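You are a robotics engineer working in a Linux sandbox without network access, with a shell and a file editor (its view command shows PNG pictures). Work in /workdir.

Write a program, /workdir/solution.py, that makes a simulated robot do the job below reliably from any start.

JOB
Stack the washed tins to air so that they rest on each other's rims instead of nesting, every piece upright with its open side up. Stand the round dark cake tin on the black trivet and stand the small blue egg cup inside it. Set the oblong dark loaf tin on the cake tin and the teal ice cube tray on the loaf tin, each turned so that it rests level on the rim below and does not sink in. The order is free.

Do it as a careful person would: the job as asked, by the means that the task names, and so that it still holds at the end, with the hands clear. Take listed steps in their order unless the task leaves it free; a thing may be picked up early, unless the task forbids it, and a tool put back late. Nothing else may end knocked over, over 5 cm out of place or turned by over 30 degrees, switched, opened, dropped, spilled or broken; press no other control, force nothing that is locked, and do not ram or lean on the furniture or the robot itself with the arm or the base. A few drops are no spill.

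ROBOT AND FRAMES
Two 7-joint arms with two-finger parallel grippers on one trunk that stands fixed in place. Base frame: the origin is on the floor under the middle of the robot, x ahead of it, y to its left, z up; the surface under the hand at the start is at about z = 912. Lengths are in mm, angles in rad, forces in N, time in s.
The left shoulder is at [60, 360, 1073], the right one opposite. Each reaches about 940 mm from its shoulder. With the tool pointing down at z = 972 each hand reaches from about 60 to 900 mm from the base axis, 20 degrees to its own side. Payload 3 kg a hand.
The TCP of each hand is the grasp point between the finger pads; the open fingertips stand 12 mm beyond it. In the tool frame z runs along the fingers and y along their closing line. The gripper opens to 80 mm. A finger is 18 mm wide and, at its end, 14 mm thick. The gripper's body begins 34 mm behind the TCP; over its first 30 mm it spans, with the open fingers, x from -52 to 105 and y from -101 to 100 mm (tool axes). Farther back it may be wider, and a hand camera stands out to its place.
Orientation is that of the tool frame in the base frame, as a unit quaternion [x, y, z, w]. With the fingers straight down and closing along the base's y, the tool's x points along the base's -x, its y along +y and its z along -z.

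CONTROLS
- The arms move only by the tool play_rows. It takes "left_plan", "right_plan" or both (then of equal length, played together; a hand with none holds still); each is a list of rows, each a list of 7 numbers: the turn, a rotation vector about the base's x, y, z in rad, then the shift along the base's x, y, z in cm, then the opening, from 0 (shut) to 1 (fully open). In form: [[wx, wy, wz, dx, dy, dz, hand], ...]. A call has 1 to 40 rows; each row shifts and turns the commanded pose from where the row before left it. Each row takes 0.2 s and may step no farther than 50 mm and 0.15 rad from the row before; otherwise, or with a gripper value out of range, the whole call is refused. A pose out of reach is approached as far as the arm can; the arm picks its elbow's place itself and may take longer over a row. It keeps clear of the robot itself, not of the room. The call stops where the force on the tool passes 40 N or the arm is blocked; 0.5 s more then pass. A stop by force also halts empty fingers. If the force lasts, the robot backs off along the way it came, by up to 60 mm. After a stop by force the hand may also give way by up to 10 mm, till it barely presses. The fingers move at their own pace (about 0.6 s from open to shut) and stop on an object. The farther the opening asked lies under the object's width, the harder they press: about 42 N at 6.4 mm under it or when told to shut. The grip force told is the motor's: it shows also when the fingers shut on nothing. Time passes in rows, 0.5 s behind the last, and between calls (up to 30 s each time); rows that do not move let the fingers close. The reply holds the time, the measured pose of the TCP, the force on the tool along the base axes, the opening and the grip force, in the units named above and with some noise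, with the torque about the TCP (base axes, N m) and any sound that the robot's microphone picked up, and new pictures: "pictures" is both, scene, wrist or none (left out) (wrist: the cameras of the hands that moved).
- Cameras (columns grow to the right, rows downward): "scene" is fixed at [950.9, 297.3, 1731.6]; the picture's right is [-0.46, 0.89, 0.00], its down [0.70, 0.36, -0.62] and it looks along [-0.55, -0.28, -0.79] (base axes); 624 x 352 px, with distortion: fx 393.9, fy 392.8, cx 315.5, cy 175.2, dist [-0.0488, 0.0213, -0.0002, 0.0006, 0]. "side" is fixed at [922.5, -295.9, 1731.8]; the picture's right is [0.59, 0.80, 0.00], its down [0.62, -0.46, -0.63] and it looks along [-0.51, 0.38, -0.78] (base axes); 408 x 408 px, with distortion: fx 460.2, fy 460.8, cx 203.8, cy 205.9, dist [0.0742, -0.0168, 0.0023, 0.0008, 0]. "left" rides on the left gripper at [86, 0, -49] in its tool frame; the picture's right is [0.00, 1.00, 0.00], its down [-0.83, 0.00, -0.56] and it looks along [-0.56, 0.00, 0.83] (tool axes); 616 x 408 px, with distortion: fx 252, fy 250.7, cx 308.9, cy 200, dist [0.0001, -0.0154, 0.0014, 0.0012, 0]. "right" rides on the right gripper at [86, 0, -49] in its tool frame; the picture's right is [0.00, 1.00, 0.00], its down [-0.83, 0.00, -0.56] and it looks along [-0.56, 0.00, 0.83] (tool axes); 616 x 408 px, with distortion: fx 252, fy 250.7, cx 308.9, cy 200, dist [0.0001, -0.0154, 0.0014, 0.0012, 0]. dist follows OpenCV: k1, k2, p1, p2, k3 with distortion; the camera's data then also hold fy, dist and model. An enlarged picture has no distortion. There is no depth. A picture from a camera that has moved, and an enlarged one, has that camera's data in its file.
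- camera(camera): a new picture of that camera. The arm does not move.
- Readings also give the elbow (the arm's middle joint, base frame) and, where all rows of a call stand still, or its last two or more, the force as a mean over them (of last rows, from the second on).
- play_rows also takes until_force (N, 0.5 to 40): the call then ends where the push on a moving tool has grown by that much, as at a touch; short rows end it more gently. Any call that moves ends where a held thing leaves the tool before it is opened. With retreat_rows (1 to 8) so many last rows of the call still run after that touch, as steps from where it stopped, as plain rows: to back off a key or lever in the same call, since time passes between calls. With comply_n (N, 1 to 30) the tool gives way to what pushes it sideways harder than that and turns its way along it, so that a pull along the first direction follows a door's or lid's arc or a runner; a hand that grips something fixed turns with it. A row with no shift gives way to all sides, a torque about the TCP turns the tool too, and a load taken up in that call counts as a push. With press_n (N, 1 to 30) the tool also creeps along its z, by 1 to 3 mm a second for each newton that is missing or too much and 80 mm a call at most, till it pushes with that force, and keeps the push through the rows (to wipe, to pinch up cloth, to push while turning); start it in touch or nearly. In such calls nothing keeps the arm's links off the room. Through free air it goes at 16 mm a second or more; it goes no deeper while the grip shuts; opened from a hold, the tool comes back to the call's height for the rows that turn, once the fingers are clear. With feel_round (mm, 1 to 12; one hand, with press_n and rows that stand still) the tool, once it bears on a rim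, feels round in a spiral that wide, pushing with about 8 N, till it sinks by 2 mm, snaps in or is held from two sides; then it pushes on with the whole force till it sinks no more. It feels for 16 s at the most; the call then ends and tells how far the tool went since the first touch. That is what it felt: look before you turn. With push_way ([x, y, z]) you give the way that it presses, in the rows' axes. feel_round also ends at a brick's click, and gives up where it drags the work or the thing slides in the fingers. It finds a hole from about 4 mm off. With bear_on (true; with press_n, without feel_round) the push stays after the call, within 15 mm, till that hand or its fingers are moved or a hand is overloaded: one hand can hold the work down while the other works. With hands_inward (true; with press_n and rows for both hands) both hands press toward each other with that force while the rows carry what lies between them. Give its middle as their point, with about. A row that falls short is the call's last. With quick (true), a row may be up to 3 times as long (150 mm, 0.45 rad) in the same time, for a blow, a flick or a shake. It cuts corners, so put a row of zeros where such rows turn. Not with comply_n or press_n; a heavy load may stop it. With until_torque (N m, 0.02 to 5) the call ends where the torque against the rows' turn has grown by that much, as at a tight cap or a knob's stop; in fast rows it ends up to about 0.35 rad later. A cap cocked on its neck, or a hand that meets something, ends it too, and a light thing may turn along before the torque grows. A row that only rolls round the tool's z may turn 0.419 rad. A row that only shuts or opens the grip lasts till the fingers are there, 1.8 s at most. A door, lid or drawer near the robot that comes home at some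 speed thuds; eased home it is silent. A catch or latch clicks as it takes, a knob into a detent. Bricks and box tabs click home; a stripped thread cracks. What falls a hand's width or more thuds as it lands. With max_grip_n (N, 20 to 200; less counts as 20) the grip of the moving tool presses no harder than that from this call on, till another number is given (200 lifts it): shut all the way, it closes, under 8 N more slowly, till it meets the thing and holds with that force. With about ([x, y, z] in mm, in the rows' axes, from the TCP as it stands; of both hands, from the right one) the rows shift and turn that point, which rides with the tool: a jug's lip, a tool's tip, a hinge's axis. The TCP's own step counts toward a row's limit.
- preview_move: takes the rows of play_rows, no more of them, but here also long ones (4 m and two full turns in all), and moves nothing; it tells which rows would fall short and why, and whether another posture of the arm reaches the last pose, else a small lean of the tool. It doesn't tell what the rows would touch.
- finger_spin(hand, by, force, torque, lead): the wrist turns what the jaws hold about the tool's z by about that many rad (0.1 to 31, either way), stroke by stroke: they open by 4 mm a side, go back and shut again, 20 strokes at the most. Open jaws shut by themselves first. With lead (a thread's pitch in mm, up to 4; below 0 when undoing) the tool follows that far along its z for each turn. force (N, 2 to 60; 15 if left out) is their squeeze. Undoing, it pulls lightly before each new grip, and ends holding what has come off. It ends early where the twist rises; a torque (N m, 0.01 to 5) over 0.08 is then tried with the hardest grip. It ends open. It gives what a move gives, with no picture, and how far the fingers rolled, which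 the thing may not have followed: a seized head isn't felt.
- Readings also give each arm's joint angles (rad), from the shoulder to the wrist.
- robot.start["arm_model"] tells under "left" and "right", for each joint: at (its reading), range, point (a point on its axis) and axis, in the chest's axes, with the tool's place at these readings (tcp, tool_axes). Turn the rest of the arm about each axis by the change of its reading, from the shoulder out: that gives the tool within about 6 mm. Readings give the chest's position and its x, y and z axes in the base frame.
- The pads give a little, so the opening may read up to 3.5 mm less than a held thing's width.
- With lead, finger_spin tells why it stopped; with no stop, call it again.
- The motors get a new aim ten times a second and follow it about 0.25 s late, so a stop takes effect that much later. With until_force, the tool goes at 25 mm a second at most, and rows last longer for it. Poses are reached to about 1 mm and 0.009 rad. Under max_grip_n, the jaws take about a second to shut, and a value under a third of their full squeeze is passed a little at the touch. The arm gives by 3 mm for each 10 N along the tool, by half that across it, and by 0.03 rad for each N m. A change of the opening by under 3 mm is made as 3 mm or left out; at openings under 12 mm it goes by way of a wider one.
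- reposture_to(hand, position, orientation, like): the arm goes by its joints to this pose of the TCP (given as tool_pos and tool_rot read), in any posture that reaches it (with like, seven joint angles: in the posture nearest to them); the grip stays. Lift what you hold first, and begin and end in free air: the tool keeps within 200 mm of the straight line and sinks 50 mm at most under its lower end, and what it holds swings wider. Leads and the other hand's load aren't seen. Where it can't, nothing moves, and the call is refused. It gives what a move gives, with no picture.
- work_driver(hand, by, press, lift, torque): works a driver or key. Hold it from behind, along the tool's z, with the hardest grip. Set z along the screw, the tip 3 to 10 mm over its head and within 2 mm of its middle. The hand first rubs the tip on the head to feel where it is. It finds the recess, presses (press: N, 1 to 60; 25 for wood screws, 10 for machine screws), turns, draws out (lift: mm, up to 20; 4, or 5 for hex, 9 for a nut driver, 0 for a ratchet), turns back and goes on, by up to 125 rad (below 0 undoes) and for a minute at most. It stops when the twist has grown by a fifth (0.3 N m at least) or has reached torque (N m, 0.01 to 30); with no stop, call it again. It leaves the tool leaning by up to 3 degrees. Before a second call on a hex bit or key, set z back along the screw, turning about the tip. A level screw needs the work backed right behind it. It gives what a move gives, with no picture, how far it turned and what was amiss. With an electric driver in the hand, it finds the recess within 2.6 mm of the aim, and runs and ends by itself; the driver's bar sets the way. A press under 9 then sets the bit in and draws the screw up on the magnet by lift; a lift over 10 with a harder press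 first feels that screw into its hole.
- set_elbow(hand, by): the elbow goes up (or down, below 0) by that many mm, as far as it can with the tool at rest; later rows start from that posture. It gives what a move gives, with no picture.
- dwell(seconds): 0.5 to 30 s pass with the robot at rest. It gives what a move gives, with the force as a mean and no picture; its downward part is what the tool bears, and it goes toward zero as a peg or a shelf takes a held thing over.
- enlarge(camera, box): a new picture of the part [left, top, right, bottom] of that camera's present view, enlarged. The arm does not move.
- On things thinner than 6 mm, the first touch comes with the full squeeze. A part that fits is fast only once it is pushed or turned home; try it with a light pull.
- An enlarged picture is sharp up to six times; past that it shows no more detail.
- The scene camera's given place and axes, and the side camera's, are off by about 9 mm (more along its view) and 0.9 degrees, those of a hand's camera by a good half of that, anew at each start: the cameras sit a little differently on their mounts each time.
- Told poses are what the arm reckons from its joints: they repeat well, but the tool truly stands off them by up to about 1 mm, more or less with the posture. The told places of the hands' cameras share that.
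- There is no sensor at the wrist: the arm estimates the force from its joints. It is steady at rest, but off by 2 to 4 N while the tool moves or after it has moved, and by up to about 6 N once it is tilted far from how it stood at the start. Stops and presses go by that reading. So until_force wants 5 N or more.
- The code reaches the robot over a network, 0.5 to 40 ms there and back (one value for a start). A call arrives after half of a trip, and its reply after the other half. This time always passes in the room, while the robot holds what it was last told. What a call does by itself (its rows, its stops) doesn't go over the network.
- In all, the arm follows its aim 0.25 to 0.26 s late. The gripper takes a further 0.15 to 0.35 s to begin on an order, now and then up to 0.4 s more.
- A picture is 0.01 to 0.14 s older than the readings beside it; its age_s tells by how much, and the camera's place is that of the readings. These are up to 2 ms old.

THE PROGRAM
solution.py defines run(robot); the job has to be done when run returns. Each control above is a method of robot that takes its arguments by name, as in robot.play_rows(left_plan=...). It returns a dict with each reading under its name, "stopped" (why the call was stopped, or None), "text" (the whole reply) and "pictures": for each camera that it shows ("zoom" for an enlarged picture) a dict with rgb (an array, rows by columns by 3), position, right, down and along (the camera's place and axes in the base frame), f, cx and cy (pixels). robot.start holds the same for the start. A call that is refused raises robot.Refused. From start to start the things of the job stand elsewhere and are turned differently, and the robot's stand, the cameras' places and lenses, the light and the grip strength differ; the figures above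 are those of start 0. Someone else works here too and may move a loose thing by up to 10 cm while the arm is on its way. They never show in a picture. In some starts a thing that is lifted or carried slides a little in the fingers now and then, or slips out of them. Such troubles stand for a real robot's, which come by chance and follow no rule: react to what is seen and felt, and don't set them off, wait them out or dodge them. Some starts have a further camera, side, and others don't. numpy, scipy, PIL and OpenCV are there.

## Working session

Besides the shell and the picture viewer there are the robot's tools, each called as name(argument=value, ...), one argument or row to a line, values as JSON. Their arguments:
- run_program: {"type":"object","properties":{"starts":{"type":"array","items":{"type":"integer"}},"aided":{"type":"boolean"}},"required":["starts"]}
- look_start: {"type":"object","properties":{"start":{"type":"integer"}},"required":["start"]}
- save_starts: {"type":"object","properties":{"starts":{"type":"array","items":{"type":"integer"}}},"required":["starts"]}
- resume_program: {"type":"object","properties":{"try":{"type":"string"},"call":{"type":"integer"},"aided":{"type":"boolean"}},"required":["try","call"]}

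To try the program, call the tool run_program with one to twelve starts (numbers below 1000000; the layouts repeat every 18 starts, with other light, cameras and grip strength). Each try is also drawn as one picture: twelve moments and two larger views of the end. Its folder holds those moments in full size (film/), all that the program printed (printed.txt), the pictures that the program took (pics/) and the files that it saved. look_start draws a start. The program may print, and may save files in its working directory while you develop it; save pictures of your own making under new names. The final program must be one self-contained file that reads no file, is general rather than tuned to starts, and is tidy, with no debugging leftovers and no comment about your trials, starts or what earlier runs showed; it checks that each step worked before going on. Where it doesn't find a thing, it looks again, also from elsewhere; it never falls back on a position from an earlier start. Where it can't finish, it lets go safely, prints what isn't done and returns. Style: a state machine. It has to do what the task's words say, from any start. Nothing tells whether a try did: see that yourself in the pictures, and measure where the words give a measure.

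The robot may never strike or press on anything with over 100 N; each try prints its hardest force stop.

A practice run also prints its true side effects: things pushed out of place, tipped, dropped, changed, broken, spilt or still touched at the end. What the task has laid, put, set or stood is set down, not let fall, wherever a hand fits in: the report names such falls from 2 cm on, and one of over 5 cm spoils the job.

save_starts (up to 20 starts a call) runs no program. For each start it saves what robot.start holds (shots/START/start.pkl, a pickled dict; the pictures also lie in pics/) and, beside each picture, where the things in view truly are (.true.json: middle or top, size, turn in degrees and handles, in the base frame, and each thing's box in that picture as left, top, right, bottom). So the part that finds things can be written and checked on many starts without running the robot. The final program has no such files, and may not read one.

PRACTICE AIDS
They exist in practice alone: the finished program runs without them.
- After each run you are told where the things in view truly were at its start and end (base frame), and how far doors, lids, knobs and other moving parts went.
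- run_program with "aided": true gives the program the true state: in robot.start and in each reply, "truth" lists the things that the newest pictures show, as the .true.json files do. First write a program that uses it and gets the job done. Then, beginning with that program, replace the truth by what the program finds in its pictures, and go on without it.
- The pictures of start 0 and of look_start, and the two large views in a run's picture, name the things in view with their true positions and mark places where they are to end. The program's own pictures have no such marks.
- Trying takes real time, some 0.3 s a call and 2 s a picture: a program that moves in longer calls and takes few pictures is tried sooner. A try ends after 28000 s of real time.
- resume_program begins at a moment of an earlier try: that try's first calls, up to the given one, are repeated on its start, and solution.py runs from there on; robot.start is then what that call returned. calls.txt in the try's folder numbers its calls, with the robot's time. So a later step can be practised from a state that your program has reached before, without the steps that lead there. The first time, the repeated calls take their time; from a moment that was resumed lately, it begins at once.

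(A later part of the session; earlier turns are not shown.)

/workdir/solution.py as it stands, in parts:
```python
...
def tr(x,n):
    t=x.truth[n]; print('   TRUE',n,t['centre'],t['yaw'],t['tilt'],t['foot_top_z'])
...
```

View /workdir/v/a.png

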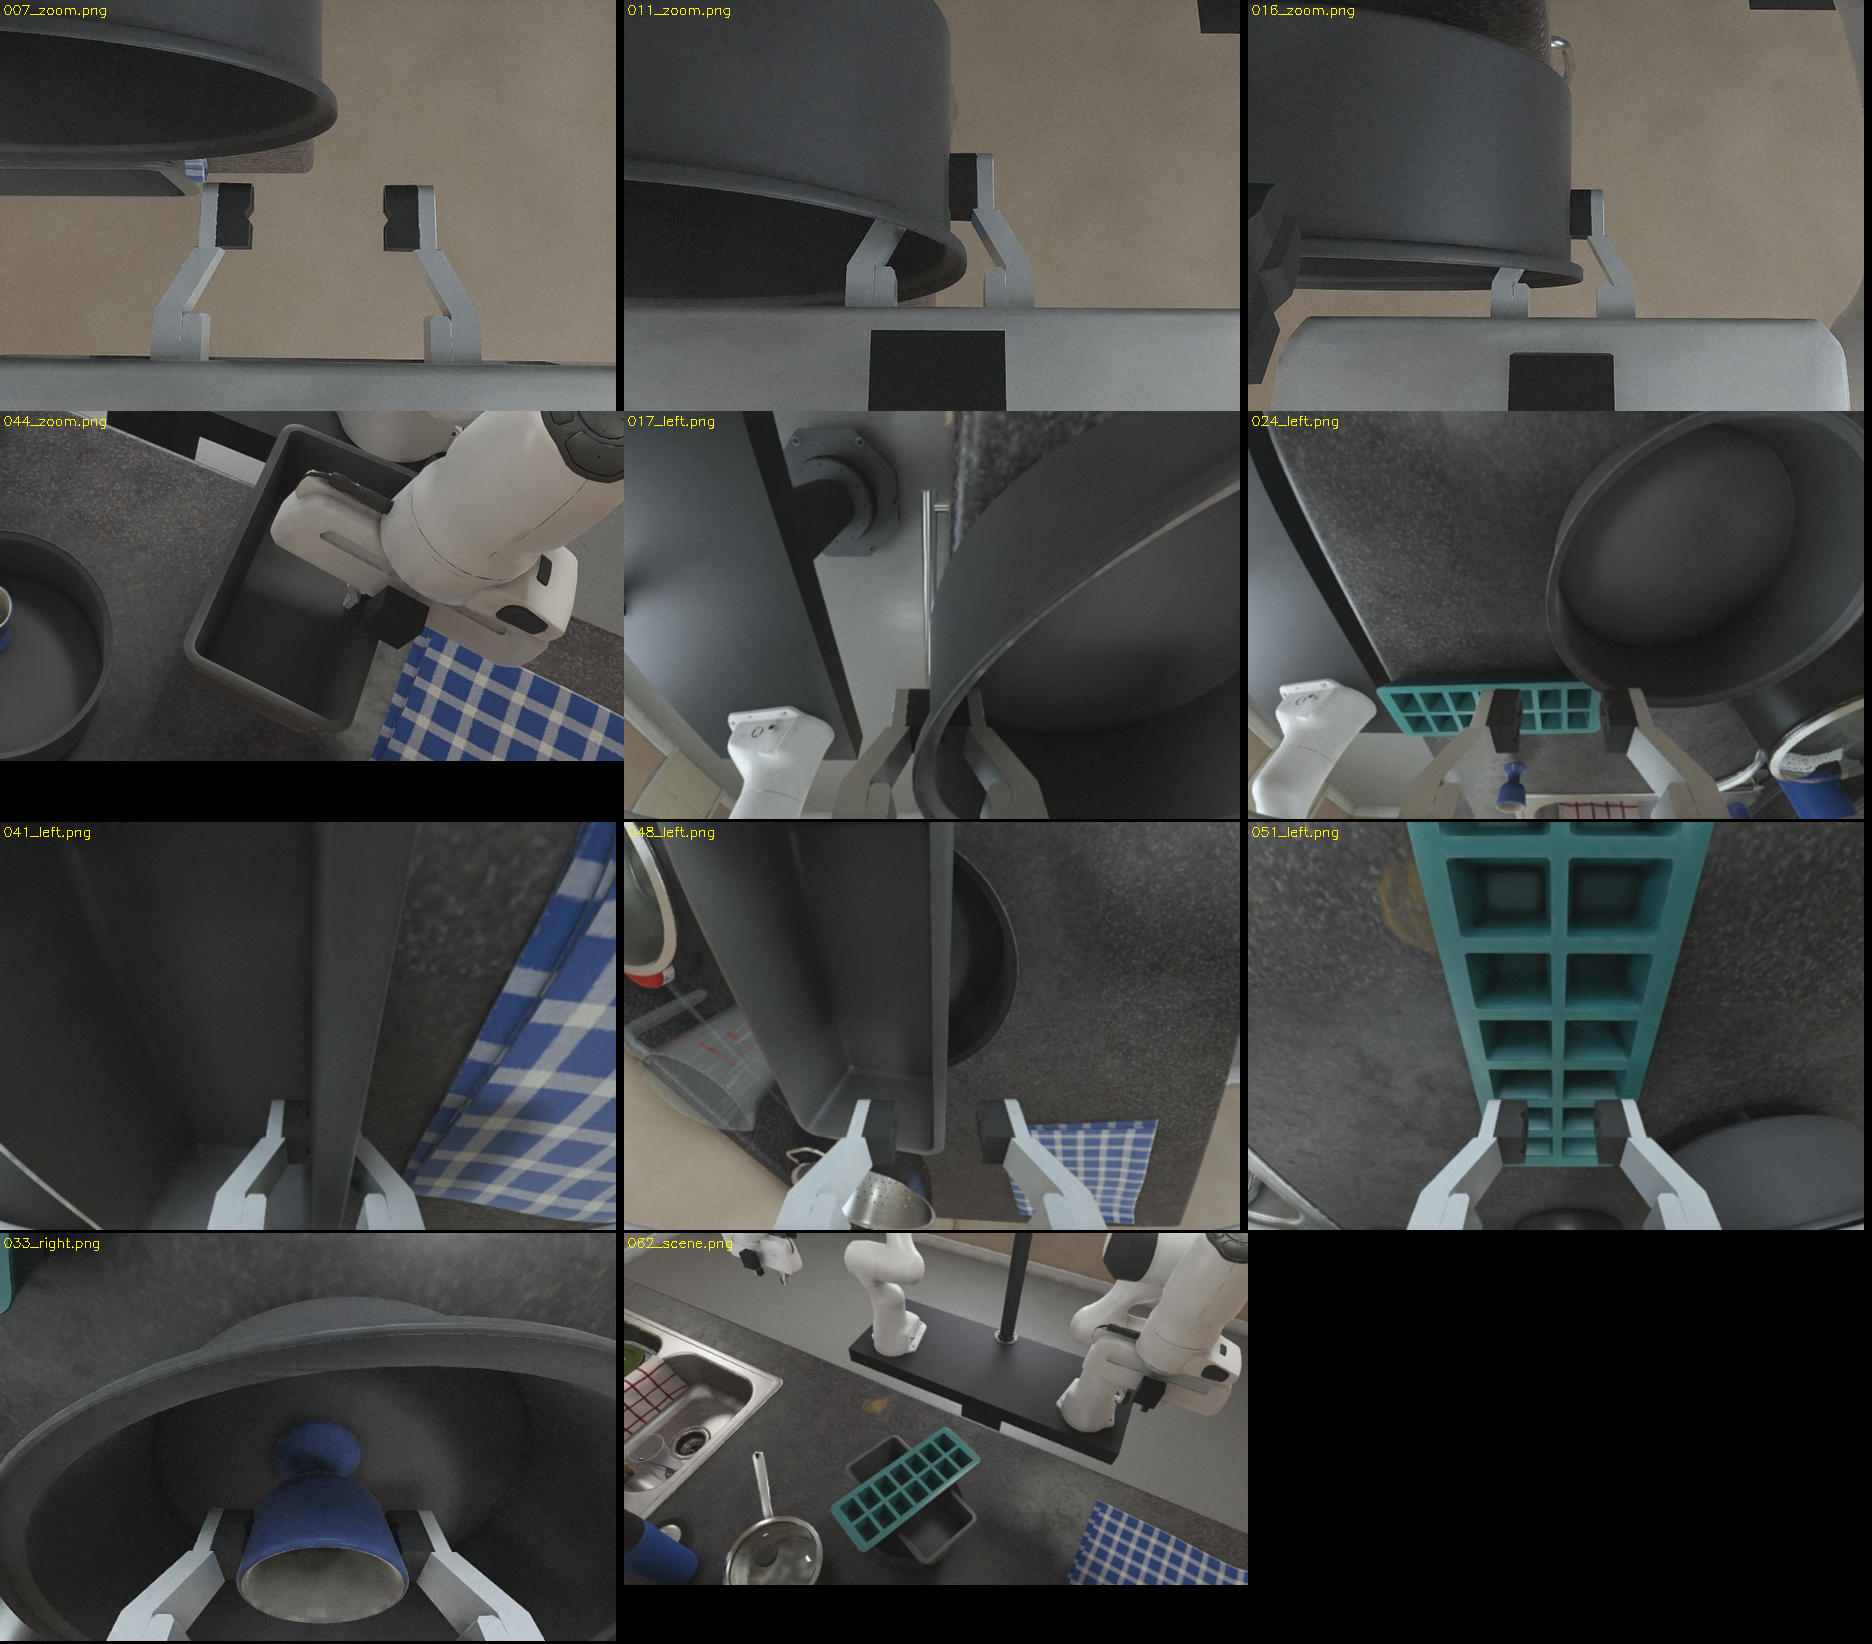

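```bash
cd /workdir; cat > src/a_geom.py <<'E'
"""Stack washed tins to air: cake tin on the trivet, egg cup inside, loaf tin and ice cube tray crosswise on top.

Poses are 4 x 4 matrices in the base frame (mm). A thing's frame has its origin in the middle of its foot,
x along its length and z up.
"""
import math
from collections import namedtuple

import cv2
import numpy as np
from scipy.optimize import least_squares
from scipy.spatial.transform import Rotation

TRIVET, CAKE, CUP, LOAF, TRAY = "trivet", "cake tin", "egg cup", "loaf tin", "ice cube tray"
THINGS = (TRIVET, CAKE, CUP, LOAF, TRAY)
HEIGHT = {TRIVET: 18.0, CAKE: 75.0, CUP: 62.0, LOAF: 70.0, TRAY: 32.0}
TIN_FLOOR = 4.0
TRAY_PITCH = 35.8
TABLE = 912.0
HANDS = ("left", "right")
SIDE = {"left": 1.0, "right": -1.0}
OTHER = {"left": "right", "right": "left"}
UP = np.array([0.0, 0.0, 1.0])


# ---------------------------------------------------------------- poses

def frame(position=(0, 0, 0), rotation=None):
    pose = np.eye(4)
    pose[:3, 3] = position
    if rotation is not None:
        pose[:3, :3] = rotation
    return pose


def turn(x=0.0, y=0.0, z=0.0):
    return cv2.Rodrigues(np.array([x, y, z], float))[0]


def turn_vector(rotation):
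    return Rotation.from_matrix(rotation).as_rotvec()


def upright(position, yaw=0.0):
    return frame(position, turn(z=yaw))


def pointing_down(yaw=0.0, pitch=0.0, roll=0.0):
    """Tool axes. At yaw 0 the camera is on the robot's side; a positive pitch lowers the camera's side."""
    return turn(z=yaw) @ np.diag([-1.0, 1.0, -1.0]) @ turn(y=-pitch) @ turn(x=roll)


def shifted(pose, shift):
    return frame(pose[:3, 3] + shift, pose[:3, :3])


def inverse(pose):
    return frame(-pose[:3, :3].T @ pose[:3, 3], pose[:3, :3].T)


def apply(pose, points):
    return np.asarray(points, float) @ pose[:3, :3].T + pose[:3, 3]


def wrap(angle, period=2 * math.pi):
    return (angle + period / 2) % period - period / 2


def yaw_of(pose):
    return math.atan2(pose[1, 0], pose[0, 0])


def tilt_of(pose):
    return math.acos(np.clip(pose[2, 2], -1, 1))


def apart(a, b):
    """Level distance between two poses."""
    return float(np.linalg.norm(a[:2, 3] - b[:2, 3]))


# ---------------------------------------------------------------- shapes

def circle(radius, z, step):
    """Points of a level circle and its outward normals."""
    angles = np.linspace(0, 2 * math.pi, max(12, int(2 * math.pi * radius / step)), endpoint=False)
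    normals = np.c_[np.cos(angles), np.sin(angles), 0 * angles]
    return normals * radius + z * UP, normals


def segment(start, end, normal, step):
    start, end = np.array(start, float), np.array(end, float)
    count = max(1, round(np.linalg.norm(end - start) / step))
    along = (np.arange(count)[:, None] + 0.5) / count
    return start + along * (end - start), np.tile(np.array(normal, float), (count, 1))


def oblong(half_x, half_y, corner, z, step, middle=(0, 0)):
    """Points of the straight sides of a level rounded rectangle and their outward normals."""
    a, b = half_x - corner, half_y - corner
    sides = [segment((-a, s * half_y, z), (a, s * half_y, z), (0, s, 0), step) for s in (-1, 1)]
    sides += [segment((s * half_x, -b, z), (s * half_x, b, z), (s, 0, 0), step) for s in (-1, 1)]
    return np.vstack([p for p, _ in sides]) + (*middle, 0), np.vstack([n for _, n in sides])


SKIN = {name: np.vstack([points for points, _ in rings]) for name, rings in {
    CAKE: [circle(102, 0, 20), circle(60, 0, 30), circle(102, 37, 20), circle(106, 74, 20)],
    CUP: [circle(21, 0, 10), circle(23, 32, 10), circle(25, 62, 10)],
    LOAF: [oblong(105, 47, 0, 0, 15), oblong(60, 20, 0, 0, 30), oblong(111, 52, 0, 35, 15),
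           oblong(125, 65, 0, 68, 15)],
    TRAY: [oblong(123, 42, 0, 0, 15), oblong(80, 15, 0, 0, 30), oblong(135, 53, 0, 31, 15)],
}.items()}


def distance_to(name, pose, points):
    """Rough distance from points to the body of a thing; below zero inside it."""
    x, y, z = apply(inverse(pose), points).T
    top = HEIGHT[name]
    if name in (LOAF, TRAY):
        rise = np.clip(z / top, 0, 1)
        half_x, half_y = (105 + 13 * rise, 47 + 10 * rise) if name == LOAF else (123 + 12 * rise, 42 + 11 * rise)
        dx, dy = np.abs(x) - half_x, np.abs(y) - half_y
        out = np.hypot(np.maximum(dx, 0), np.maximum(dy, 0)) + np.minimum(np.maximum(dx, dy), 0)
    else:
        out = np.hypot(x, y) - {TRIVET: 90.0, CAKE: 101.0, CUP: 25.0}[name]

    def slab(side, low, high):
        over = np.maximum(z - high, low - z)
        return np.hypot(np.maximum(side, 0), np.maximum(over, 0)) + np.minimum(np.maximum(side, over), 0)

    if name not in (CAKE, LOAF):
        return slab(out, 0, top)
    lip = 5.0 if name == CAKE else 8.0
    return np.minimum.reduce([slab(np.abs(out + 1.5) - 1.5, 0, top), slab(out, 0, TIN_FLOOR),
                              slab(np.abs(out - lip / 2) - lip / 2, top - 4, top)])


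def grid(xs, ys, zs):
    return np.stack(np.meshgrid(xs, ys, zs), -1).reshape(-1, 3).astype(float)


PALM = np.vstack([grid(np.linspace(-33, 33, 4), np.linspace(-101, 101, 13), (-34, -64, -94)),
                  grid((-52, 52, 70, 88, 105), np.linspace(-45, 45, 5), (-34, -64)),
                  circle(62, -130, 25)[0], circle(85, -165, 25)[0]])


def fingers(opening):
    """Points on the outside of both fingers in the tool frame."""
    outline = np.array([(0, 12), (14, 12), (14, 1), (14, -9), (21, -18), (28, -28)], float)
    return np.array([(x, s * (opening / 2 + y), z) for y, z in outline for x in (-9, 9) for s in (-1, 1)])


# ---------------------------------------------------------------- reach

MAX_STRETCH = 703.0


def shoulder(hand):
    return np.array([60.0, 360.0 * SIDE[hand], 1073.0])


def stretch(hand, tool):
    """Distance from the shoulder to the wrist for this tool pose."""
    way = tool[:3, 3] - 207.0 * tool[:3, 2] - shoulder(hand)
    along = way @ tool[:3, 2]
    return math.hypot(np.linalg.norm(way - along * tool[:3, 2]) - 88.0, along)


def bearing(hand, tool):
    way = tool[:3, 3] - 207.0 * tool[:3, 2] - shoulder(hand)
    return math.atan2(way[1], way[0])


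def twist(hand, tool):
    """How far the last joint is turned from the middle of its range."""
    yaw = math.atan2(-tool[1, 0] - tool[0, 1], tool[1, 1] - tool[0, 0])
    return wrap(yaw - bearing(hand, tool) + SIDE[hand] * math.pi / 4)


def strain(hand, tool):
    """Cost of a tool pose for the arm; infinite out of reach."""
    length, angle = stretch(hand, tool), abs(twist(hand, tool))
    if length > MAX_STRETCH or length < 250 or angle > 2.6:
        return math.inf
    return (max(0.0, length - 660) / 30) ** 2 + (max(0.0, angle - 1.5) / 0.8) ** 2


def glide(hand, start, end, about=(0, 0, 0), step=40.0, swing=0.13):
    """Tool poses from start (left out) to end. The tool point `about` goes straight,
    and the tool turns the way round that the last joint allows."""
    yaw = twist(hand, end) + bearing(hand, end) - twist(hand, start) - bearing(hand, start)
    rest = turn_vector(start[:3, :3].T @ turn(z=-yaw) @ end[:3, :3])
    first, last = apply(start, about), apply(end, about)
    angle = abs(yaw) + np.linalg.norm(rest)
    length = np.linalg.norm(last - first) + angle * np.linalg.norm(about)
    count = max(1, math.ceil(max(length / step, angle / swing)))
    poses = []
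    for part in np.arange(1, count + 1) / count:
        rotation = turn(z=part * yaw) @ start[:3, :3] @ turn(*part * rest)
        poses.append(frame(first + part * (last - first) - rotation @ about, rotation))
    return poses
E
cat > src/c_plan.py <<'E'


# ---------------------------------------------------------------- grasps and plans

Grasp = namedtuple("Grasp", "tool opening cost")
Plan = namedtuple("Plan", "hand grasp goal cost")

HOVER = 62.0
CLEARANCE = 16.0
GRIP_WIDTH = {CAKE: (1.2, 8.0), LOAF: (1.2, 8.0), TRAY: (2.0, 12.0), CUP: (38.0, 54.0)}
RELEASE = {CAKE: 30.0, LOAF: 32.0, TRAY: 24.0, CUP: 68.0}


def grasps_of(name):
    """Tool poses in the thing's frame. Tins are pinched deep on a wall, so that the lip lies over the pads."""
    found = []

    def add(position, rotation, opening, cost):
        found.append(Grasp(frame(position, rotation), opening, cost))

    for flip in (0.0, math.pi):
        if name == CAKE:
            for angle in np.radians(np.arange(0, 360, 15)):
                add(turn(z=angle) @ (0, 99.5, 53), pointing_down(angle + flip), 36.0, 0.0)
        elif name == LOAF:
            for angle, out, lean, cost in ((0, 53.0, 0.14, 0.0), (1, 112.5, 0.17, 3.0),
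                                           (2, 53.0, 0.14, 0.0), (3, 112.5, 0.17, 3.0)):
                wall = turn(z=angle * math.pi / 2)
                add(wall @ (0, out, 48), wall @ turn(x=-lean) @ pointing_down(flip), 38.0, cost)
        elif name == TRAY:
            for row in range(-2, 3):
                for pitch in (0.0, -0.15):
                    add((row * TRAY_PITCH, 0, 23), pointing_down(flip, pitch), 27.0, 1.2 * row ** 2 - 8 * pitch)
        else:
            for angle in np.radians(np.arange(0, 180, 15)):
                for pitch in (0.0, -0.17, -0.28):
                    add((0, 0, 49 - 10 * pitch), pointing_down(angle + flip, pitch), 80.0, -5 * pitch)
    return found


def backed_off(tool, distance):
    return shifted(tool, -distance * tool[:3, 2])


def crowding(gap, wanted=14.0, least=2.0):
    """Cost of passing a thing at this distance."""
    return math.inf if gap < least else 6.0 * (max(0.0, wanted - gap) / wanted) ** 2


class Room:
    """Where the things of the job are believed to be, and what else stands about."""

    def __init__(self):
        self.poses = {}
        self.clutter = lambda points: 0.0

    def gap(self, points, without=()):
        gaps = [distance_to(name, pose, points).min() for name, pose in self.poses.items() if name not in without]
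        return min(gaps, default=math.inf)

    def hand_cost(self, hand, tool, opening, name, pose):
        """Cost of having the hand at `tool` while it is about to take, or to let go of, the thing at `pose`."""
        cost = strain(hand, tool)
        if cost == math.inf:
            return cost
        palm = apply(tool, PALM)
        points = np.vstack([palm, apply(tool, fingers(opening))])
        gap = min(self.gap(points, without=(name,)), distance_to(name, pose, palm).min() + 4,
                  points[:, 2].min() - TABLE + 6)
        return cost + crowding(gap) + self.clutter(points)

    def carry_path(self, hand, name, tool, hold, goal, step=25.0):
        """Tool poses that lift the held thing, clear what is in the way and end over the goal; and their cost."""
        start = tool @ hold
        about = hold[:3, 3]
        body = np.vstack([apply(hold, SKIN[name]), PALM, fingers(10)])
        floor = self.poses[CAKE][2, 3] + HEIGHT[CAKE] if name == CUP and CAKE in self.poses else 0.0
        away = start[:3, 3] - goal[:3, 3]
        away[2] = 0
        away /= max(np.linalg.norm(away), 1e-6)
        best = (math.inf, [])
        for extra in (0.0, 25.0, 70.0):
            height = max(start[2, 3], goal[2, 3], floor) + CLEARANCE + extra
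            for dodge, angle in ((0, 0), (35, 0), (35, 0.9), (35, -0.9), (70, 0), (70, 2.0), (70, -2.0)):
                off = shifted(start, UP * CLEARANCE)
                high = shifted(start, dodge * turn(z=angle) @ away + UP * (height - start[2, 3]))
                over = shifted(goal, UP * (height - goal[2, 3]))
                path = [tool]
                for pose in (off, high, over):
                    path += glide(hand, path[-1], pose @ inverse(hold), about, step, 0.09)
                cost = 0.03 * extra + 0.01 * dodge + max(strain(hand, pose) for pose in path[1:])
                if cost >= best[0]:
                    continue
                points = np.vstack([apply(pose, body) for pose in path[1:]])
                at_rest = self.gap(apply(path[1], body), without=(name,))
                cost += crowding(self.gap(points, without=(name,)), least=min(2.0, at_rest - 1))
                cost += self.clutter(points)
                if cost < best[0]:
                    best = (cost, path[1:])
        return best[1], best[0]

    def plan(self, name, goals, shunned=()):
        """The best hand, grasp and goal for moving a thing to one of the (pose, cost) goals, or None."""
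        start, options = self.poses[name], []
        for hand in HANDS:
            for grasp in grasps_of(name):
                tool = start @ grasp.tool
                take = grasp.cost + self.hand_cost(hand, tool, grasp.opening, name, start)
                take += 0.5 * strain(hand, backed_off(tool, HOVER))
                take += sum(3.0 for h, t in shunned if h == hand and np.abs(t - tool)[:3, :3].max() < 0.4)
                if take == math.inf or tool[2, 2] > -0.6:
                    continue
                for goal, cost in goals:
                    there = goal @ grasp.tool
                    cost += take + strain(hand, there) + 0.5 * strain(hand, backed_off(there, HOVER))
                    cost += 0.3 * abs(twist(hand, there) - twist(hand, tool))
                    cost += 0.002 * abs(tool[1, 3] - shoulder(hand)[1])
                    if cost < math.inf:
                        options.append(Plan(hand, grasp, goal, cost))
        best = None
        for option in sorted(options, key=lambda o: o.cost)[:400]:
            if best and option.cost >= best.cost:
                break
            hand, grasp, goal, cost = option
            there = goal @ grasp.tool
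            cost += self.hand_cost(hand, there, RELEASE[name], name, goal) - strain(hand, there)
            if cost < (best.cost - 0.5 if best else math.inf):
                cost += self.carry_path(hand, name, start @ grasp.tool, inverse(grasp.tool), goal, 45.0)[1]
                if cost < (best.cost if best else math.inf):
                    best = Plan(hand, grasp, goal, cost)
        return best

    def goals(self, name):
        """Where the thing belongs, as (pose, cost) choices."""
        below = {CAKE: TRIVET, CUP: CAKE, LOAF: CAKE, TRAY: LOAF}[name]
        base = self.poses[below]
        seat = base[:3, 3] + UP * (TIN_FLOOR if name == CUP else HEIGHT[below])
        if name == TRAY:
            return [(upright(seat, yaw_of(base) + across + skew), 3.0 * abs(skew))
                    for across in (-math.pi / 2, math.pi / 2) for skew in (0.0, -0.25, 0.25)]
        yaws = yaw_of(self.poses[name]) + np.radians(np.arange(0, 360, 15))
        if name == CUP:
            shifts = [np.zeros(3)] + [size * turn(z=angle) @ (-1, 0, 0) for size in (20, 38) for angle in (-0.5, 0.5)]
            return [(upright(seat + shift, yaw), np.linalg.norm(shift) / 30) for shift in shifts for yaw in yaws[::2]]
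        if name == LOAF:
            return [(upright(seat, yaw), self.hindrance(upright(seat, yaw))) for yaw in yaws]
        return [(upright(seat, yaw), 0.0) for yaw in yaws]

    def hindrance(self, loaf):
        """How awkward a loaf tin at this pose makes it to lift the tray and to lay it across."""
        rib = frame((0, 0, HEIGHT[LOAF] + 23 + CLEARANCE))
        ends = [loaf @ rib @ frame((0, y, 0)) for y in (-TRAY_PITCH, TRAY_PITCH)]
        cost = min(strain(hand, frame(end[:3, 3], pointing_down())) for hand in HANDS for end in ends)
        if TRAY in self.poses:
            column = apply(self.poses[TRAY], SKIN[TRAY])
            column[:, 2] = loaf[2, 3] + HEIGHT[LOAF] - 2
            cost += min(crowding(distance_to(LOAF, loaf, column).min(), wanted=30.0), 4.0) / 2
        return min(cost, 5.0)
E
cat > src/d_arms.py <<'E'


# ---------------------------------------------------------------- the arms

class Arms:
    """Moves the hands along lists of tool poses and keeps the newest readings."""

    def __init__(self, robot):
        self.robot = robot
        self.readings = dict(robot.start)
        self.opening = {hand: 80.0 for hand in HANDS}

    def note(self, reply):
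        self.readings.update(reply)
        return reply

    def tool(self, hand):
        rotation = Rotation.from_quat(self.readings[hand + "_tool_rot"]).as_matrix()
        return frame(self.readings[hand + "_tool_pos"], rotation)

    def width(self, hand):
        return float(self.readings[hand + "_gripper_width"])

    def rows(self, hand, path):
        rows, before = [], self.tool(hand)
        for pose in path:
            swing = turn_vector(pose[:3, :3] @ before[:3, :3].T)
            shift = (pose[:3, 3] - before[:3, 3]) / 10
            rows.append([*map(float, swing), *map(float, shift), self.opening[hand] / 80.0])
            before = pose
        return rows

    def follow(self, paths, **options):
        """Plays a path for one hand or both. Returns why it was stopped, or None."""
        plans = {hand: self.rows(hand, path) for hand, path in paths.items()}
        length = max(map(len, plans.values()))
        for hand, rows in plans.items():
            rows += [[0.0] * 6 + [self.opening[hand] / 80.0]] * (length - len(rows))
        for first in range(0, length, 40):
            part = {hand + "_plan": rows[first:first + 40] for hand, rows in plans.items()}
            stopped = self.note(self.robot.play_rows(pictures="none", **part, **options))["stopped"]
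            if stopped:
                return stopped
        return None

    def route(self, hand, *poses, step=40.0):
        path = [self.tool(hand)]
        for pose in poses:
            path += glide(hand, path[-1], pose, step=step)
        return path[1:]

    def go(self, hand, *poses, step=40.0, **options):
        return self.follow({hand: self.route(hand, *poses, step=step)}, **options)

    def grip(self, hand, opening):
        self.opening[hand] = opening
        self.follow({hand: [self.tool(hand)] * 2})

    def picture(self, camera):
        return self.note(self.robot.camera(camera=camera))["pictures"][camera]
E
cat > src/e3.py <<'E'

import pickle
def run(robot):
    A=Arms(robot); room=Room(); log=[]; TR={}
    def pic(c,tag):
        p=A.picture(c); tr={t['name']:t for t in A.readings.get('truth',[])}; TR.update(tr)
        log.append(dict(tag=tag,cam=c,pic=p,truth=tr,tools={h:A.tool(h) for h in HANDS},widths={h:A.width(h) for h in HANDS},clock=A.readings['clock']))
        for n in THINGS:
            if n in tr:
                t=tr[n]; new=upright([t['centre'][0],t['centre'][1],t['foot_top_z'][0]],math.radians(t['yaw']))
                if n in (CAKE,CUP) and n in room.poses: new=upright(new[:3,3],yaw_of(room.poses[n]))
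                if n in room.poses and n!=held[0] and apart(new,room.poses[n])>3: print('  !! MOVED',n,room.poses[n][:3,3],'->',new[:3,3],'at',tag,A.readings['clock'])
                room.poses[n]=new
    held=[None]
    def say(tag,h,n,st=None):
        t=TR[n]; c=np.array(t['centre'],float); r=A.readings
        print(' ',tag,h,'t',r['clock'],'tcp',r[h+'_tool_pos'],'w',A.width(h),'F',r[h+'_wrist_force'],'| true',t['centre'],t['yaw'],'tilt',t['tilt'],'inhand',np.round(apply(inverse(A.tool(h)),c),1), ('STOP '+st[:110]) if st else '', [l for l in r['text'].split('\n') if 'sound' in l or 'hear' in l])
    try:
        for k,(x,y,z,yaw,pitch) in enumerate([(470,220,1240,0,-0.3),(540,330,1200,-1.2,0),(600,200,1190,0.9,-0.25)]):
            st=A.follow({h:A.route(h,frame((x,y*SIDE[h],z),pointing_down(yaw*SIDE[h],pitch))) for h in HANDS})
            if st: print('survey',st)
            for h in HANDS: pic(h,'survey%d'%k)
            if k==1: pic('scene','survey%d'%k)
        park=lambda h: frame((420,450*SIDE[h],1230),pointing_down(-0.7*SIDE[h],0))
        for n in (CAKE,CUP,LOAF,TRAY):
          for attempt in range(2):
            t0=time.process_time()
            P=room.plan(n,room.goals(n))
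            if P is None: print('NO PLAN',n); return
            h=P.hand; o=OTHER[h]; g=P.grasp
            tool=room.poses[n]@g.tool
            print(n,h,'cost %.1f'%P.cost,'g',np.round(g.tool[:3,3]),'gc %.1f'%g.cost,'twist %.2f->%.2f'%(twist(h,tool),twist(h,P.goal@g.tool)),'stretch %d %d'%(stretch(h,tool),stretch(h,P.goal@g.tool)),'goal yaw %d'%math.degrees(yaw_of(P.goal)),'cpu %.1f'%(time.process_time()-t0))
            tv=room.poses[TRIVET][:3,3]
            watch=frame((tv[0]-200,tv[1]+400*SIDE[o],1230),pointing_down(-1.1*SIDE[o],0.1))
            A.go(o,watch)
            A.opening[h]=g.opening
            for k in range(3):
                tool=room.poses[n]@g.tool; hov=backed_off(tool,HOVER); cur=A.tool(h); top=max(1150,cur[2,3])
                if k==0: st=A.go(h,shifted(cur,UP*(top-cur[2,3])),shifted(hov,UP*(1150-hov[2,3])),hov)
                else: st=A.go(h,hov)
                before=room.poses[n]; pic(h,'hover '+n); say('hover',h,n,st)
                if apart(before,room.poses[n])<3: break
            st=A.go(h,tool,step=5,until_force=8); pic(h,'down '+n); 
            if st: say('down',h,n,st)
            held[0]=n
            A.grip(h,0); pic(h,'grip '+n); say('grip',h,n)
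            hold=inverse(g.tool)
            path,c=room.carry_path(h,n,A.tool(h),hold,P.goal)
            st=A.follow({h:path}); pic(h,'over '+n); pic(o,'over '+n); pic('scene','over '+n); say('over',h,n,st)
            if A.width(h)<GRIP_WIDTH[n][0] or st:
                print('  !! LOST',A.readings['text'][:300]); held[0]=None
                A.grip(h,g.opening); cur=A.tool(h); A.go(h,shifted(cur,UP*(1180-cur[2,3]))); pic(h,'lost '+n); pic(o,'lost '+n); say('lost',h,n)
                if TR[n]['tilt']>5: return
                continue
            there=P.goal@g.tool
            if n==CUP: A.go(h,shifted(there,UP*14),step=20)
            st=A.go(h,shifted(there,-UP*8),step=4,until_force=6); pic(h,'set '+n); say('set',h,n,st and st[:30])
            A.grip(h,RELEASE[n]); cur=A.tool(h); b=backed_off(cur,HOVER)
            st=A.go(h,b,step=20); pic(h,'left '+n); pic(o,'left '+n); say('left',h,n,st); held[0]=None
            break
        A.follow({h:A.route(h,shifted(A.tool(h),UP*20),frame((480,280*SIDE[h],1260),pointing_down(-0.8*SIDE[h],0))) for h in HANDS})
        for c in HANDS+('scene',): pic(c,'end')
    finally:
        pickle.dump(log,open('log.pkl','wb'))
import time
E
cat src/a_geom.py src/c_plan.py src/d_arms.py src/e3.py > solution.py
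cat > tplan.py <<'E'
import json,glob,time,sys
exec(open('src/a_geom.py').read()+open('src/c_plan.py').read())
for s in range(18):
    T={}
    for f in glob.glob(f'shots/{s}/pics/*.true.json'):
        for t in json.load(open(f))['things']: T.setdefault(t['name'],t)
    room=Room()
    for n in THINGS: t=T[n]; room.poses[n]=upright([*t['centre'][:2],t['foot_top_z'][0]],math.radians(t['yaw']))
    out=[]
    for n in (CAKE,CUP,LOAF,TRAY):
        t0=time.time(); P=room.plan(n,room.goals(n))
        if not P: out.append(n+' NONE'); break
        out.append('%s %s c%.1f gc%.1f y%d %.1fs'%(n[:4],P.hand[0],P.cost,P.grasp.cost,math.degrees(yaw_of(P.goal)),time.time()-t0)); room.poses[n]=P.goal
    print(s,' | '.join(out))
E
python3 tplan.py
```

```text
0 cake l c0.4 gc0.0 y-91 0.4s | egg  r c2.4 gc-0.0 y-63 1.7s | loaf l c0.1 gc0.0 y-14 0.1s | ice  l c1.2 gc0.0 y-105 0.2s
1 cake l c0.6 gc0.0 y0 0.3s | egg  l c7.2 gc1.4 y-101 4.4s | loaf l c0.3 gc0.0 y22 0.1s | ice  l c2.9 gc1.2 y-67 0.1s
2 cake l c0.6 gc0.0 y14 0.2s | egg  r c1.9 gc-0.0 y-52 1.2s | loaf l c2.2 gc0.0 y-61 0.1s | ice  l c5.4 gc2.4 y14 0.1s
3 cake l c0.5 gc0.0 y14 0.2s | egg  r c2.3 gc0.9 y8 0.4s | loaf l c0.1 gc0.0 y160 0.1s | ice  r c1.3 gc0.0 y70 0.1s
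4 cake l c0.5 gc0.0 y0 0.2s | egg  r c4.4 gc-0.0 y3 3.8s | loaf l c0.8 gc0.0 y-163 0.1s | ice  l c4.5 gc1.2 y-72 0.1s
5 cake r c0.6 gc0.0 y-14 0.2s | egg  r c1.9 gc-0.0 y49 1.7s | loaf l c1.9 gc0.0 y-75 0.1s | ice  l c4.6 gc2.4 y14 0.1s
6 cake l c0.4 gc0.0 y0 0.2s | egg  l c6.3 gc1.4 y-11 2.0s | loaf l c0.4 gc0.0 y127 0.0s | ice  l c2.6 gc1.2 y37 0.1s
7 cake l c0.4 gc0.0 y0 0.1s | egg  r c2.6 gc-0.0 y137 0.6s | loaf l c0.1 gc0.0 y-14 0.1s | ice  l c1.2 gc0.0 y75 0.1s
8 cake l c0.5 gc0.0 y0 0.4s | egg  r c4.1 gc-0.0 y-40 10.8s | loaf l c0.8 gc0.0 y29 0.2s | ice  l c4.8 gc1.2 y-60 0.2s
9 cake l c0.6 gc0.0 y-163 0.5s | egg  r c2.1 gc-0.0 y-153 4.3s | loaf l c2.4 gc0.0 y-58 0.6s | ice  l c5.6 gc2.4 y17 0.4s
10 cake l c0.4 gc0.0 y0 0.8s | egg  r c6.9 gc1.4 y-99 4.6s | loaf l c0.3 gc0.0 y-160 0.0s | ice  l c2.7 gc1.2 y-70 0.0s
11 cake l c0.4 gc0.0 y0 0.1s | egg  r c2.4 gc-0.0 y151 0.5s | loaf l c0.1 gc0.0 y-14 0.1s | ice  l c1.2 gc0.0 y75 0.1s
12 cake l c0.5 gc0.0 y14 0.1s | egg  r c1.3 gc-0.0 y122 0.5s | loaf l c0.1 gc0.0 y174 0.0s | ice  l c1.6 gc0.0 y84 0.0s
13 cake l c0.4 gc0.0 y-5 0.1s | egg  r c1.3 gc-0.0 y64 0.7s | loaf l c0.0 gc0.0 y-11 0.0s | ice  l c1.6 gc0.0 y78 0.1s
14 cake l c0.5 gc0.0 y14 0.1s | egg  r c1.3 gc-0.0 y-99 0.7s | loaf l c0.1 gc0.0 y-23 0.0s | ice  l c2.7 gc0.0 y-113 0.0s
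15 cake l c0.5 gc0.0 y0 0.1s | egg  r c4.0 gc-0.0 y-161 1.3s | loaf l c0.9 gc0.0 y14 0.0s | ice  l c4.7 gc1.2 y-75 0.0s
16 cake l c0.4 gc0.0 y0 0.1s | egg  r c6.8 gc1.4 y-139 1.7s | loaf l c0.2 gc0.0 y22 0.0s | ice  l c3.2 gc1.2 y-68 0.1s
17 cake l c0.5 gc0.0 y14 0.1s | egg  r c1.4 gc-0.0 y-47 0.6s | loaf l c0.1 gc0.0 y-16 0.0s | ice  l c2.1 gc0.0 y-106 0.0s
```

```bash
cd /workdir; cat > src/quiet.py <<'E'

import builtins
_out=[None]
def print(*a):
    if _out[0] is None: _out[0]=open('out.txt','w')
    builtins.print(*a,file=_out[0],flush=True)
E
sed -i 's/^def run(robot):/def run(robot):\n    _out[0]=None/' src/e3.py
cat src/a_geom.py src/c_plan.py src/d_arms.py src/quiet.py src/e3.py > solution.py
```

```text
(no output)
```

run_program(
  starts=[1,2,3,4,5,6,8,9,10,14],
  aided=true,
)

```text
start 1: the program ran to its end; ended at 102 s after 85 calls; force stops 0; side effects: none; picture: runs/004_start1/film.png
truly, at the start (base frame, mm): cake tin middle [530.0, 100.0, 949.0], turned 0.0 degrees; trivet middle [740.0, 100.0, 921.0], turned -90.0 degrees; egg cup middle [640.0, -204.0, 943.0], turned -161.0 degrees; loaf tin middle [590.0, 304.0, 947.0], turned -7.0 degrees; ice cube tray middle [580.0, -90.0, 928.0], turned 0.0 degrees; saucepan lid middle [953.0, -66.0, 1027.0], turned -130.0 degrees; saucepan middle [900.0, -130.0, 961.0], turned -130.0 degrees; flask cup middle [1050.0, -270.0, 1144.0], turned -90.0 degrees
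truly, at the end (base frame, mm): cake tin middle [739.0, 103.0, 967.0], turned 0.0 degrees; trivet middle [740.0, 100.0, 921.0], turned -90.0 degrees; egg cup middle [739.0, 104.0, 965.0], turned -100.0 degrees; loaf tin middle [740.0, 104.0, 1040.0], turned 24.0 degrees; ice cube tray middle [740.0, 105.0, 1091.0], turned -66.0 degrees
truly, parts that move: dial turns from 0 (shut) to 355 (open) degrees: 0 at the start, 0 to 0 on the way, 0 at the end

start 2: the program ran to its end; ended at 99 s after 83 calls; force stops 0; side effects: none; picture: runs/004_start2/film.png
truly, at the start (base frame, mm): cake tin middle [530.0, 0.0, 949.0], turned 0.0 degrees; trivet middle [740.0, 0.0, 921.0], turned -90.0 degrees; egg cup middle [573.0, -454.0, 943.0], turned -82.0 degrees; loaf tin middle [536.0, 233.0, 947.0], turned 14.0 degrees; ice cube tray middle [580.0, -190.0, 928.0], turned 0.0 degrees; tea towel middle [618.0, 500.0, 915.0], its own corners [[493.0, 342.0, 913.0], [498.0, 343.0, 915.0], [497.0, 350.0, 916.0], [498.0, 354.0, 918.0]], 26% lying open
truly, at the end (base frame, mm): cake tin middle [739.0, 2.0, 967.0], turned 15.0 degrees; trivet middle [740.0, 0.0, 921.0], turned -90.0 degrees; egg cup middle [707.0, -16.0, 965.0], turned -52.0 degrees; loaf tin middle [738.0, 1.0, 1040.0], turned 29.0 degrees; ice cube tray middle [738.0, 1.0, 1091.0], turned -61.0 degrees; tea towel middle [618.0, 500.0, 915.0], its own corners [[493.0, 342.0, 913.0], [498.0, 343.0, 915.0], [497.0, 350.0, 916.0], [498.0, 354.0, 918.0]], 26% lying open
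truly, parts that move: dishwasher program dial turns from 0 (shut) to 240 (open) degrees: 0 at the start, 0 to 0 on the way, 0 at the end; top left unit drawer slides from 0 (shut) to 600 (open) mm: 0 at the start, 0 to 0 on the way, 0 at the end; dial turns from 0 (shut) to 355 (open) degrees: 0 at the start, 0 to 0 on the way, 0 at the end; second left unit drawer slides from 0 (shut) to 600 (open) mm: 0 at the start, 0 to 0 on the way, 0 at the end

start 3: the program ran to its end; ended at 113 s after 96 calls; force stops 0; side effects: egg cup was let fall 3 cm into its place; picture: runs/004_start3/film.png
truly, at the start (base frame, mm): cake tin middle [430.0, 50.0, 949.0], turned 0.0 degrees; trivet middle [640.0, 50.0, 921.0], turned -90.0 degrees; egg cup middle [360.0, -330.0, 943.0], turned -21.0 degrees; loaf tin middle [450.0, 264.0, 947.0], turned 176.0 degrees; ice cube tray middle [480.0, -140.0, 928.0], turned 0.0 degrees; tea towel middle [518.0, 550.0, 915.0], its own corners [[393.0, 392.0, 913.0], [398.0, 393.0, 915.0], [397.0, 400.0, 916.0], [397.0, 405.0, 918.0]], 26% lying open; saucepan lid middle [853.0, -116.0, 1027.0], turned -130.0 degrees; colander middle [840.0, 380.0, 974.0], turned -80.0 degrees
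truly, at the end (base frame, mm): cake tin middle [633.0, 48.0, 967.0], turned 11.0 degrees; trivet middle [640.0, 50.0, 921.0], turned -90.0 degrees; egg cup middle [349.0, -325.0, 943.0], turned -20.0 degrees; loaf tin middle [633.0, 46.0, 1040.0], turned 161.0 degrees; ice cube tray middle [632.0, 46.0, 1091.0], turned 71.0 degrees; tea towel middle [518.0, 550.0, 915.0], its own corners [[393.0, 392.0, 913.0], [398.0, 393.0, 915.0], [397.0, 400.0, 916.0], [397.0, 405.0, 918.0]], 26% lying open
truly, parts that move: dial turns from 0 (shut) to 355 (open) degrees: 0 at the start, 0 to 0 on the way, 0 at the end

start 4: the program ran to its end; ended at 124 s after 98 calls; force stops 0; side effects: none; picture: runs/004_start4/film.png
truly, at the start (base frame, mm): cake tin middle [530.0, 50.0, 949.0], turned 0.0 degrees; trivet middle [740.0, 50.0, 921.0], turned -90.0 degrees; egg cup middle [532.0, -247.0, 943.0], turned 3.0 degrees; loaf tin middle [528.0, 273.0, 947.0], turned -178.0 degrees; ice cube tray middle [580.0, -140.0, 928.0], turned 0.0 degrees; tea towel middle [618.0, 550.0, 915.0], its own corners [[493.0, 392.0, 913.0], [498.0, 393.0, 915.0], [497.0, 400.0, 916.0], [498.0, 404.0, 918.0]], 26% lying open
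truly, at the end (base frame, mm): cake tin middle [741.0, 52.0, 967.0], turned 0.0 degrees; trivet middle [740.0, 50.0, 921.0], turned -90.0 degrees; egg cup middle [723.0, 43.0, 965.0], turned 62.0 degrees; loaf tin middle [741.0, 51.0, 1040.0], turned -163.0 degrees; ice cube tray middle [742.0, 50.0, 1091.0], turned -73.0 degrees
truly, parts that move: dial turns from 0 (shut) to 355 (open) degrees: 0 at the start, 0 to 0 on the way, 0 at the end; top left unit drawer slides from 0 (shut) to 600 (open) mm: 0 at the start, 0 to 0 on the way, 0 at the end

start 5: the program ran to its end; ended at 100 s after 83 calls; force stops 0; side effects: trivet was pushed out of place; picture: runs/004_start5/film.png
truly, at the start (base frame, mm): cake tin middle [530.0, 0.0, 949.0], turned 0.0 degrees; trivet middle [740.0, 0.0, 921.0], turned -90.0 degrees; egg cup middle [780.0, -466.0, 943.0], turned 20.0 degrees; loaf tin middle [600.0, 220.0, 947.0], turned 0.0 degrees; ice cube tray middle [534.0, -200.0, 928.0], turned 12.0 degrees
truly, at the end (base frame, mm): cake tin middle [740.0, -3.0, 967.0], turned -15.0 degrees; trivet middle [811.0, 1.0, 921.0], turned -94.0 degrees; egg cup middle [707.0, -21.0, 965.0], turned 50.0 degrees; loaf tin middle [741.0, -5.0, 1040.0], turned -75.0 degrees; ice cube tray middle [742.0, -6.0, 1091.0], turned 15.0 degrees; tea towel middle [618.0, 500.0, 915.0], its own corners [[493.0, 342.0, 913.0], [498.0, 343.0, 915.0], [497.0, 350.0, 916.0], [498.0, 354.0, 918.0]], 26% lying open
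truly, parts that move: dial turns from 0 (shut) to 355 (open) degrees: 0 at the start, 0 to 0 on the way, 0 at the end

start 6: the program ran to its end; ended at 110 s after 95 calls; force stops 0; side effects: none; picture: runs/004_start6/film.png
truly, at the start (base frame, mm): cake tin middle [530.0, 100.0, 949.0], turned 0.0 degrees; trivet middle [740.0, 100.0, 921.0], turned -90.0 degrees; egg cup middle [467.0, -329.0, 943.0], turned -71.0 degrees; loaf tin middle [631.0, 323.0, 947.0], turned 158.0 degrees; ice cube tray middle [580.0, -90.0, 928.0], turned 0.0 degrees; saucepan lid middle [953.0, -66.0, 1027.0], turned -130.0 degrees; saucepan middle [900.0, -130.0, 961.0], turned -130.0 degrees; flask cup middle [1050.0, -270.0, 1144.0], turned -90.0 degrees; vacuum flask middle [1050.0, -270.0, 1038.0], turned -90.0 degrees; tea towel middle [618.0, 600.0, 915.0], its own corners [[493.0, 442.0, 913.0], [498.0, 443.0, 915.0], [497.0, 450.0, 916.0], [498.0, 454.0, 918.0]], 26% lying open
truly, at the end (base frame, mm): cake tin middle [740.0, 102.0, 967.0], turned 1.0 degrees; trivet middle [740.0, 100.0, 921.0], turned -90.0 degrees; egg cup middle [467.0, -329.0, 943.0], turned -71.0 degrees; loaf tin middle [740.0, 102.0, 1040.0], turned 128.0 degrees; ice cube tray middle [741.0, 103.0, 1091.0], turned 38.0 degrees
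truly, parts that move: top left unit drawer slides from 0 (shut) to 600 (open) mm: 0 at the start, 0 to 0 on the way, 0 at the end; dial turns from 0 (shut) to 355 (open) degrees: 0 at the start, 0 to 0 on the way, 0 at the end; second left unit drawer slides from 0 (shut) to 600 (open) mm: 0 at the start, 0 to 0 on the way, 0 at the end

start 8: the program ran to its end; ended at 105 s after 84 calls; force stops 0; side effects: trivet was pushed out of place; jug was pushed out of place; picture: runs/004_start8/film.png
truly, at the start (base frame, mm): cake tin middle [530.0, 50.0, 949.0], turned 0.0 degrees; trivet middle [740.0, 50.0, 921.0], turned -90.0 degrees; egg cup middle [649.0, -415.0, 943.0], turned -70.0 degrees; loaf tin middle [600.0, 270.0, 947.0], turned 0.0 degrees; ice cube tray middle [532.0, -267.0, 928.0], turned -94.0 degrees; saucepan lid middle [953.0, -116.0, 1027.0], turned -130.0 degrees; saucepan middle [900.0, -180.0, 961.0], turned -130.0 degrees; flask cup middle [1050.0, -319.0, 1144.0], turned -90.0 degrees
truly, at the end (base frame, mm): cake tin middle [736.0, 53.0, 949.0], turned -1.0 degrees; trivet middle [925.0, 54.0, 921.0], turned -92.0 degrees; egg cup middle [702.0, 35.0, 947.0], turned -40.0 degrees; loaf tin middle [736.0, 53.0, 1022.0], turned 15.0 degrees; ice cube tray middle [737.0, 51.0, 1073.0], turned -75.0 degrees
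truly, parts that move: dial turns from 0 (shut) to 355 (open) degrees: 0 at the start, 0 to 0 on the way, 0 at the end

start 9: the program ran to its end; ended at 103 s after 83 calls; force stops 0; side effects: none; picture: runs/004_start9/film.png
truly, at the start (base frame, mm): cake tin middle [514.0, 28.0, 949.0], turned -178.0 degrees; trivet middle [740.0, 0.0, 921.0], turned -90.0 degrees; egg cup middle [557.0, -296.0, 943.0], turned -123.0 degrees; loaf tin middle [550.0, 223.0, 947.0], turned 2.0 degrees; ice cube tray middle [580.0, -190.0, 928.0], turned 0.0 degrees; tea towel middle [618.0, 500.0, 915.0], its own corners [[493.0, 342.0, 913.0], [498.0, 343.0, 915.0], [497.0, 350.0, 916.0], [498.0, 354.0, 918.0]], 26% lying open
truly, at the end (base frame, mm): cake tin middle [741.0, 7.0, 967.0], turned -159.0 degrees; trivet middle [740.0, 0.0, 921.0], turned -90.0 degrees; egg cup middle [706.0, -11.0, 965.0], turned -153.0 degrees; loaf tin middle [742.0, 7.0, 1040.0], turned 32.0 degrees; ice cube tray middle [742.0, 7.0, 1091.0], turned -58.0 degrees; tea towel middle [618.0, 500.0, 915.0], its own corners [[493.0, 342.0, 913.0], [498.0, 343.0, 915.0], [497.0, 350.0, 916.0], [498.0, 354.0, 918.0]], 26% lying open
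truly, parts that move: dial turns from 0 (shut) to 355 (open) degrees: 0 at the start, 0 to 0 on the way, 0 at the end

start 10: the program ran to its end; ended at 106 s after 83 calls; force stops 0; side effects: none; picture: runs/004_start10/film.png
truly, at the start (base frame, mm): cake tin middle [530.0, 100.0, 949.0], turned 0.0 degrees; trivet middle [740.0, 100.0, 921.0], turned -90.0 degrees; egg cup middle [559.0, -387.0, 943.0], turned -159.0 degrees; loaf tin middle [632.0, 316.0, 947.0], turned 170.0 degrees; ice cube tray middle [574.0, -173.0, 928.0], turned -84.0 degrees; tea towel middle [618.0, 600.0, 915.0], its own corners [[493.0, 442.0, 913.0], [498.0, 443.0, 915.0], [497.0, 450.0, 916.0], [498.0, 454.0, 918.0]], 26% lying open
truly, at the end (base frame, mm): cake tin middle [749.0, 100.0, 967.0], turned 5.0 degrees; trivet middle [740.0, 100.0, 921.0], turned -90.0 degrees; egg cup middle [732.0, 91.0, 965.0], turned -99.0 degrees; loaf tin middle [748.0, 99.0, 1040.0], turned -160.0 degrees; ice cube tray middle [749.0, 100.0, 1091.0], turned -70.0 degrees
truly, parts that move: dial turns from 0 (shut) to 355 (open) degrees: 0 at the start, 0 to 0 on the way, 0 at the end

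start 14: the program ran to its end; ended at 99 s after 85 calls; force stops 0; side effects: none; picture: runs/004_start14/film.png
truly, at the start (base frame, mm): cake tin middle [480.0, 50.0, 949.0], turned 0.0 degrees; trivet middle [690.0, 50.0, 921.0], turned -90.0 degrees; egg cup middle [499.0, -416.0, 943.0], turned -129.0 degrees; loaf tin middle [593.0, 286.0, 947.0], turned -8.0 degrees; ice cube tray middle [529.0, -222.0, 928.0], turned -48.0 degrees; saucepan lid middle [903.0, -116.0, 1027.0], turned -130.0 degrees; saucepan middle [850.0, -180.0, 961.0], turned -130.0 degrees; flask cup middle [1000.0, -320.0, 1144.0], turned -90.0 degrees; vacuum flask middle [1000.0, -320.0, 1038.0], turned -90.0 degrees
truly, at the end (base frame, mm): cake tin middle [689.0, 52.0, 967.0], turned 15.0 degrees; trivet middle [690.0, 50.0, 921.0], turned -90.0 degrees; egg cup middle [672.0, 43.0, 965.0], turned -99.0 degrees; loaf tin middle [688.0, 53.0, 1040.0], turned -23.0 degrees; ice cube tray middle [687.0, 53.0, 1091.0], turned -113.0 degrees; tea towel middle [568.0, 550.0, 915.0], its own corners [[443.0, 392.0, 913.0], [448.0, 393.0, 915.0], [447.0, 400.0, 916.0], [448.0, 404.0, 918.0]], 26% lying open
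truly, parts that move: top left unit drawer slides from 0 (shut) to 600 (open) mm: 0 at the start, 0 to 0 on the way, 0 at the end; dial turns from 0 (shut) to 355 (open) degrees: 0 at the start, 0 to 0 on the way, 0 at the end
```

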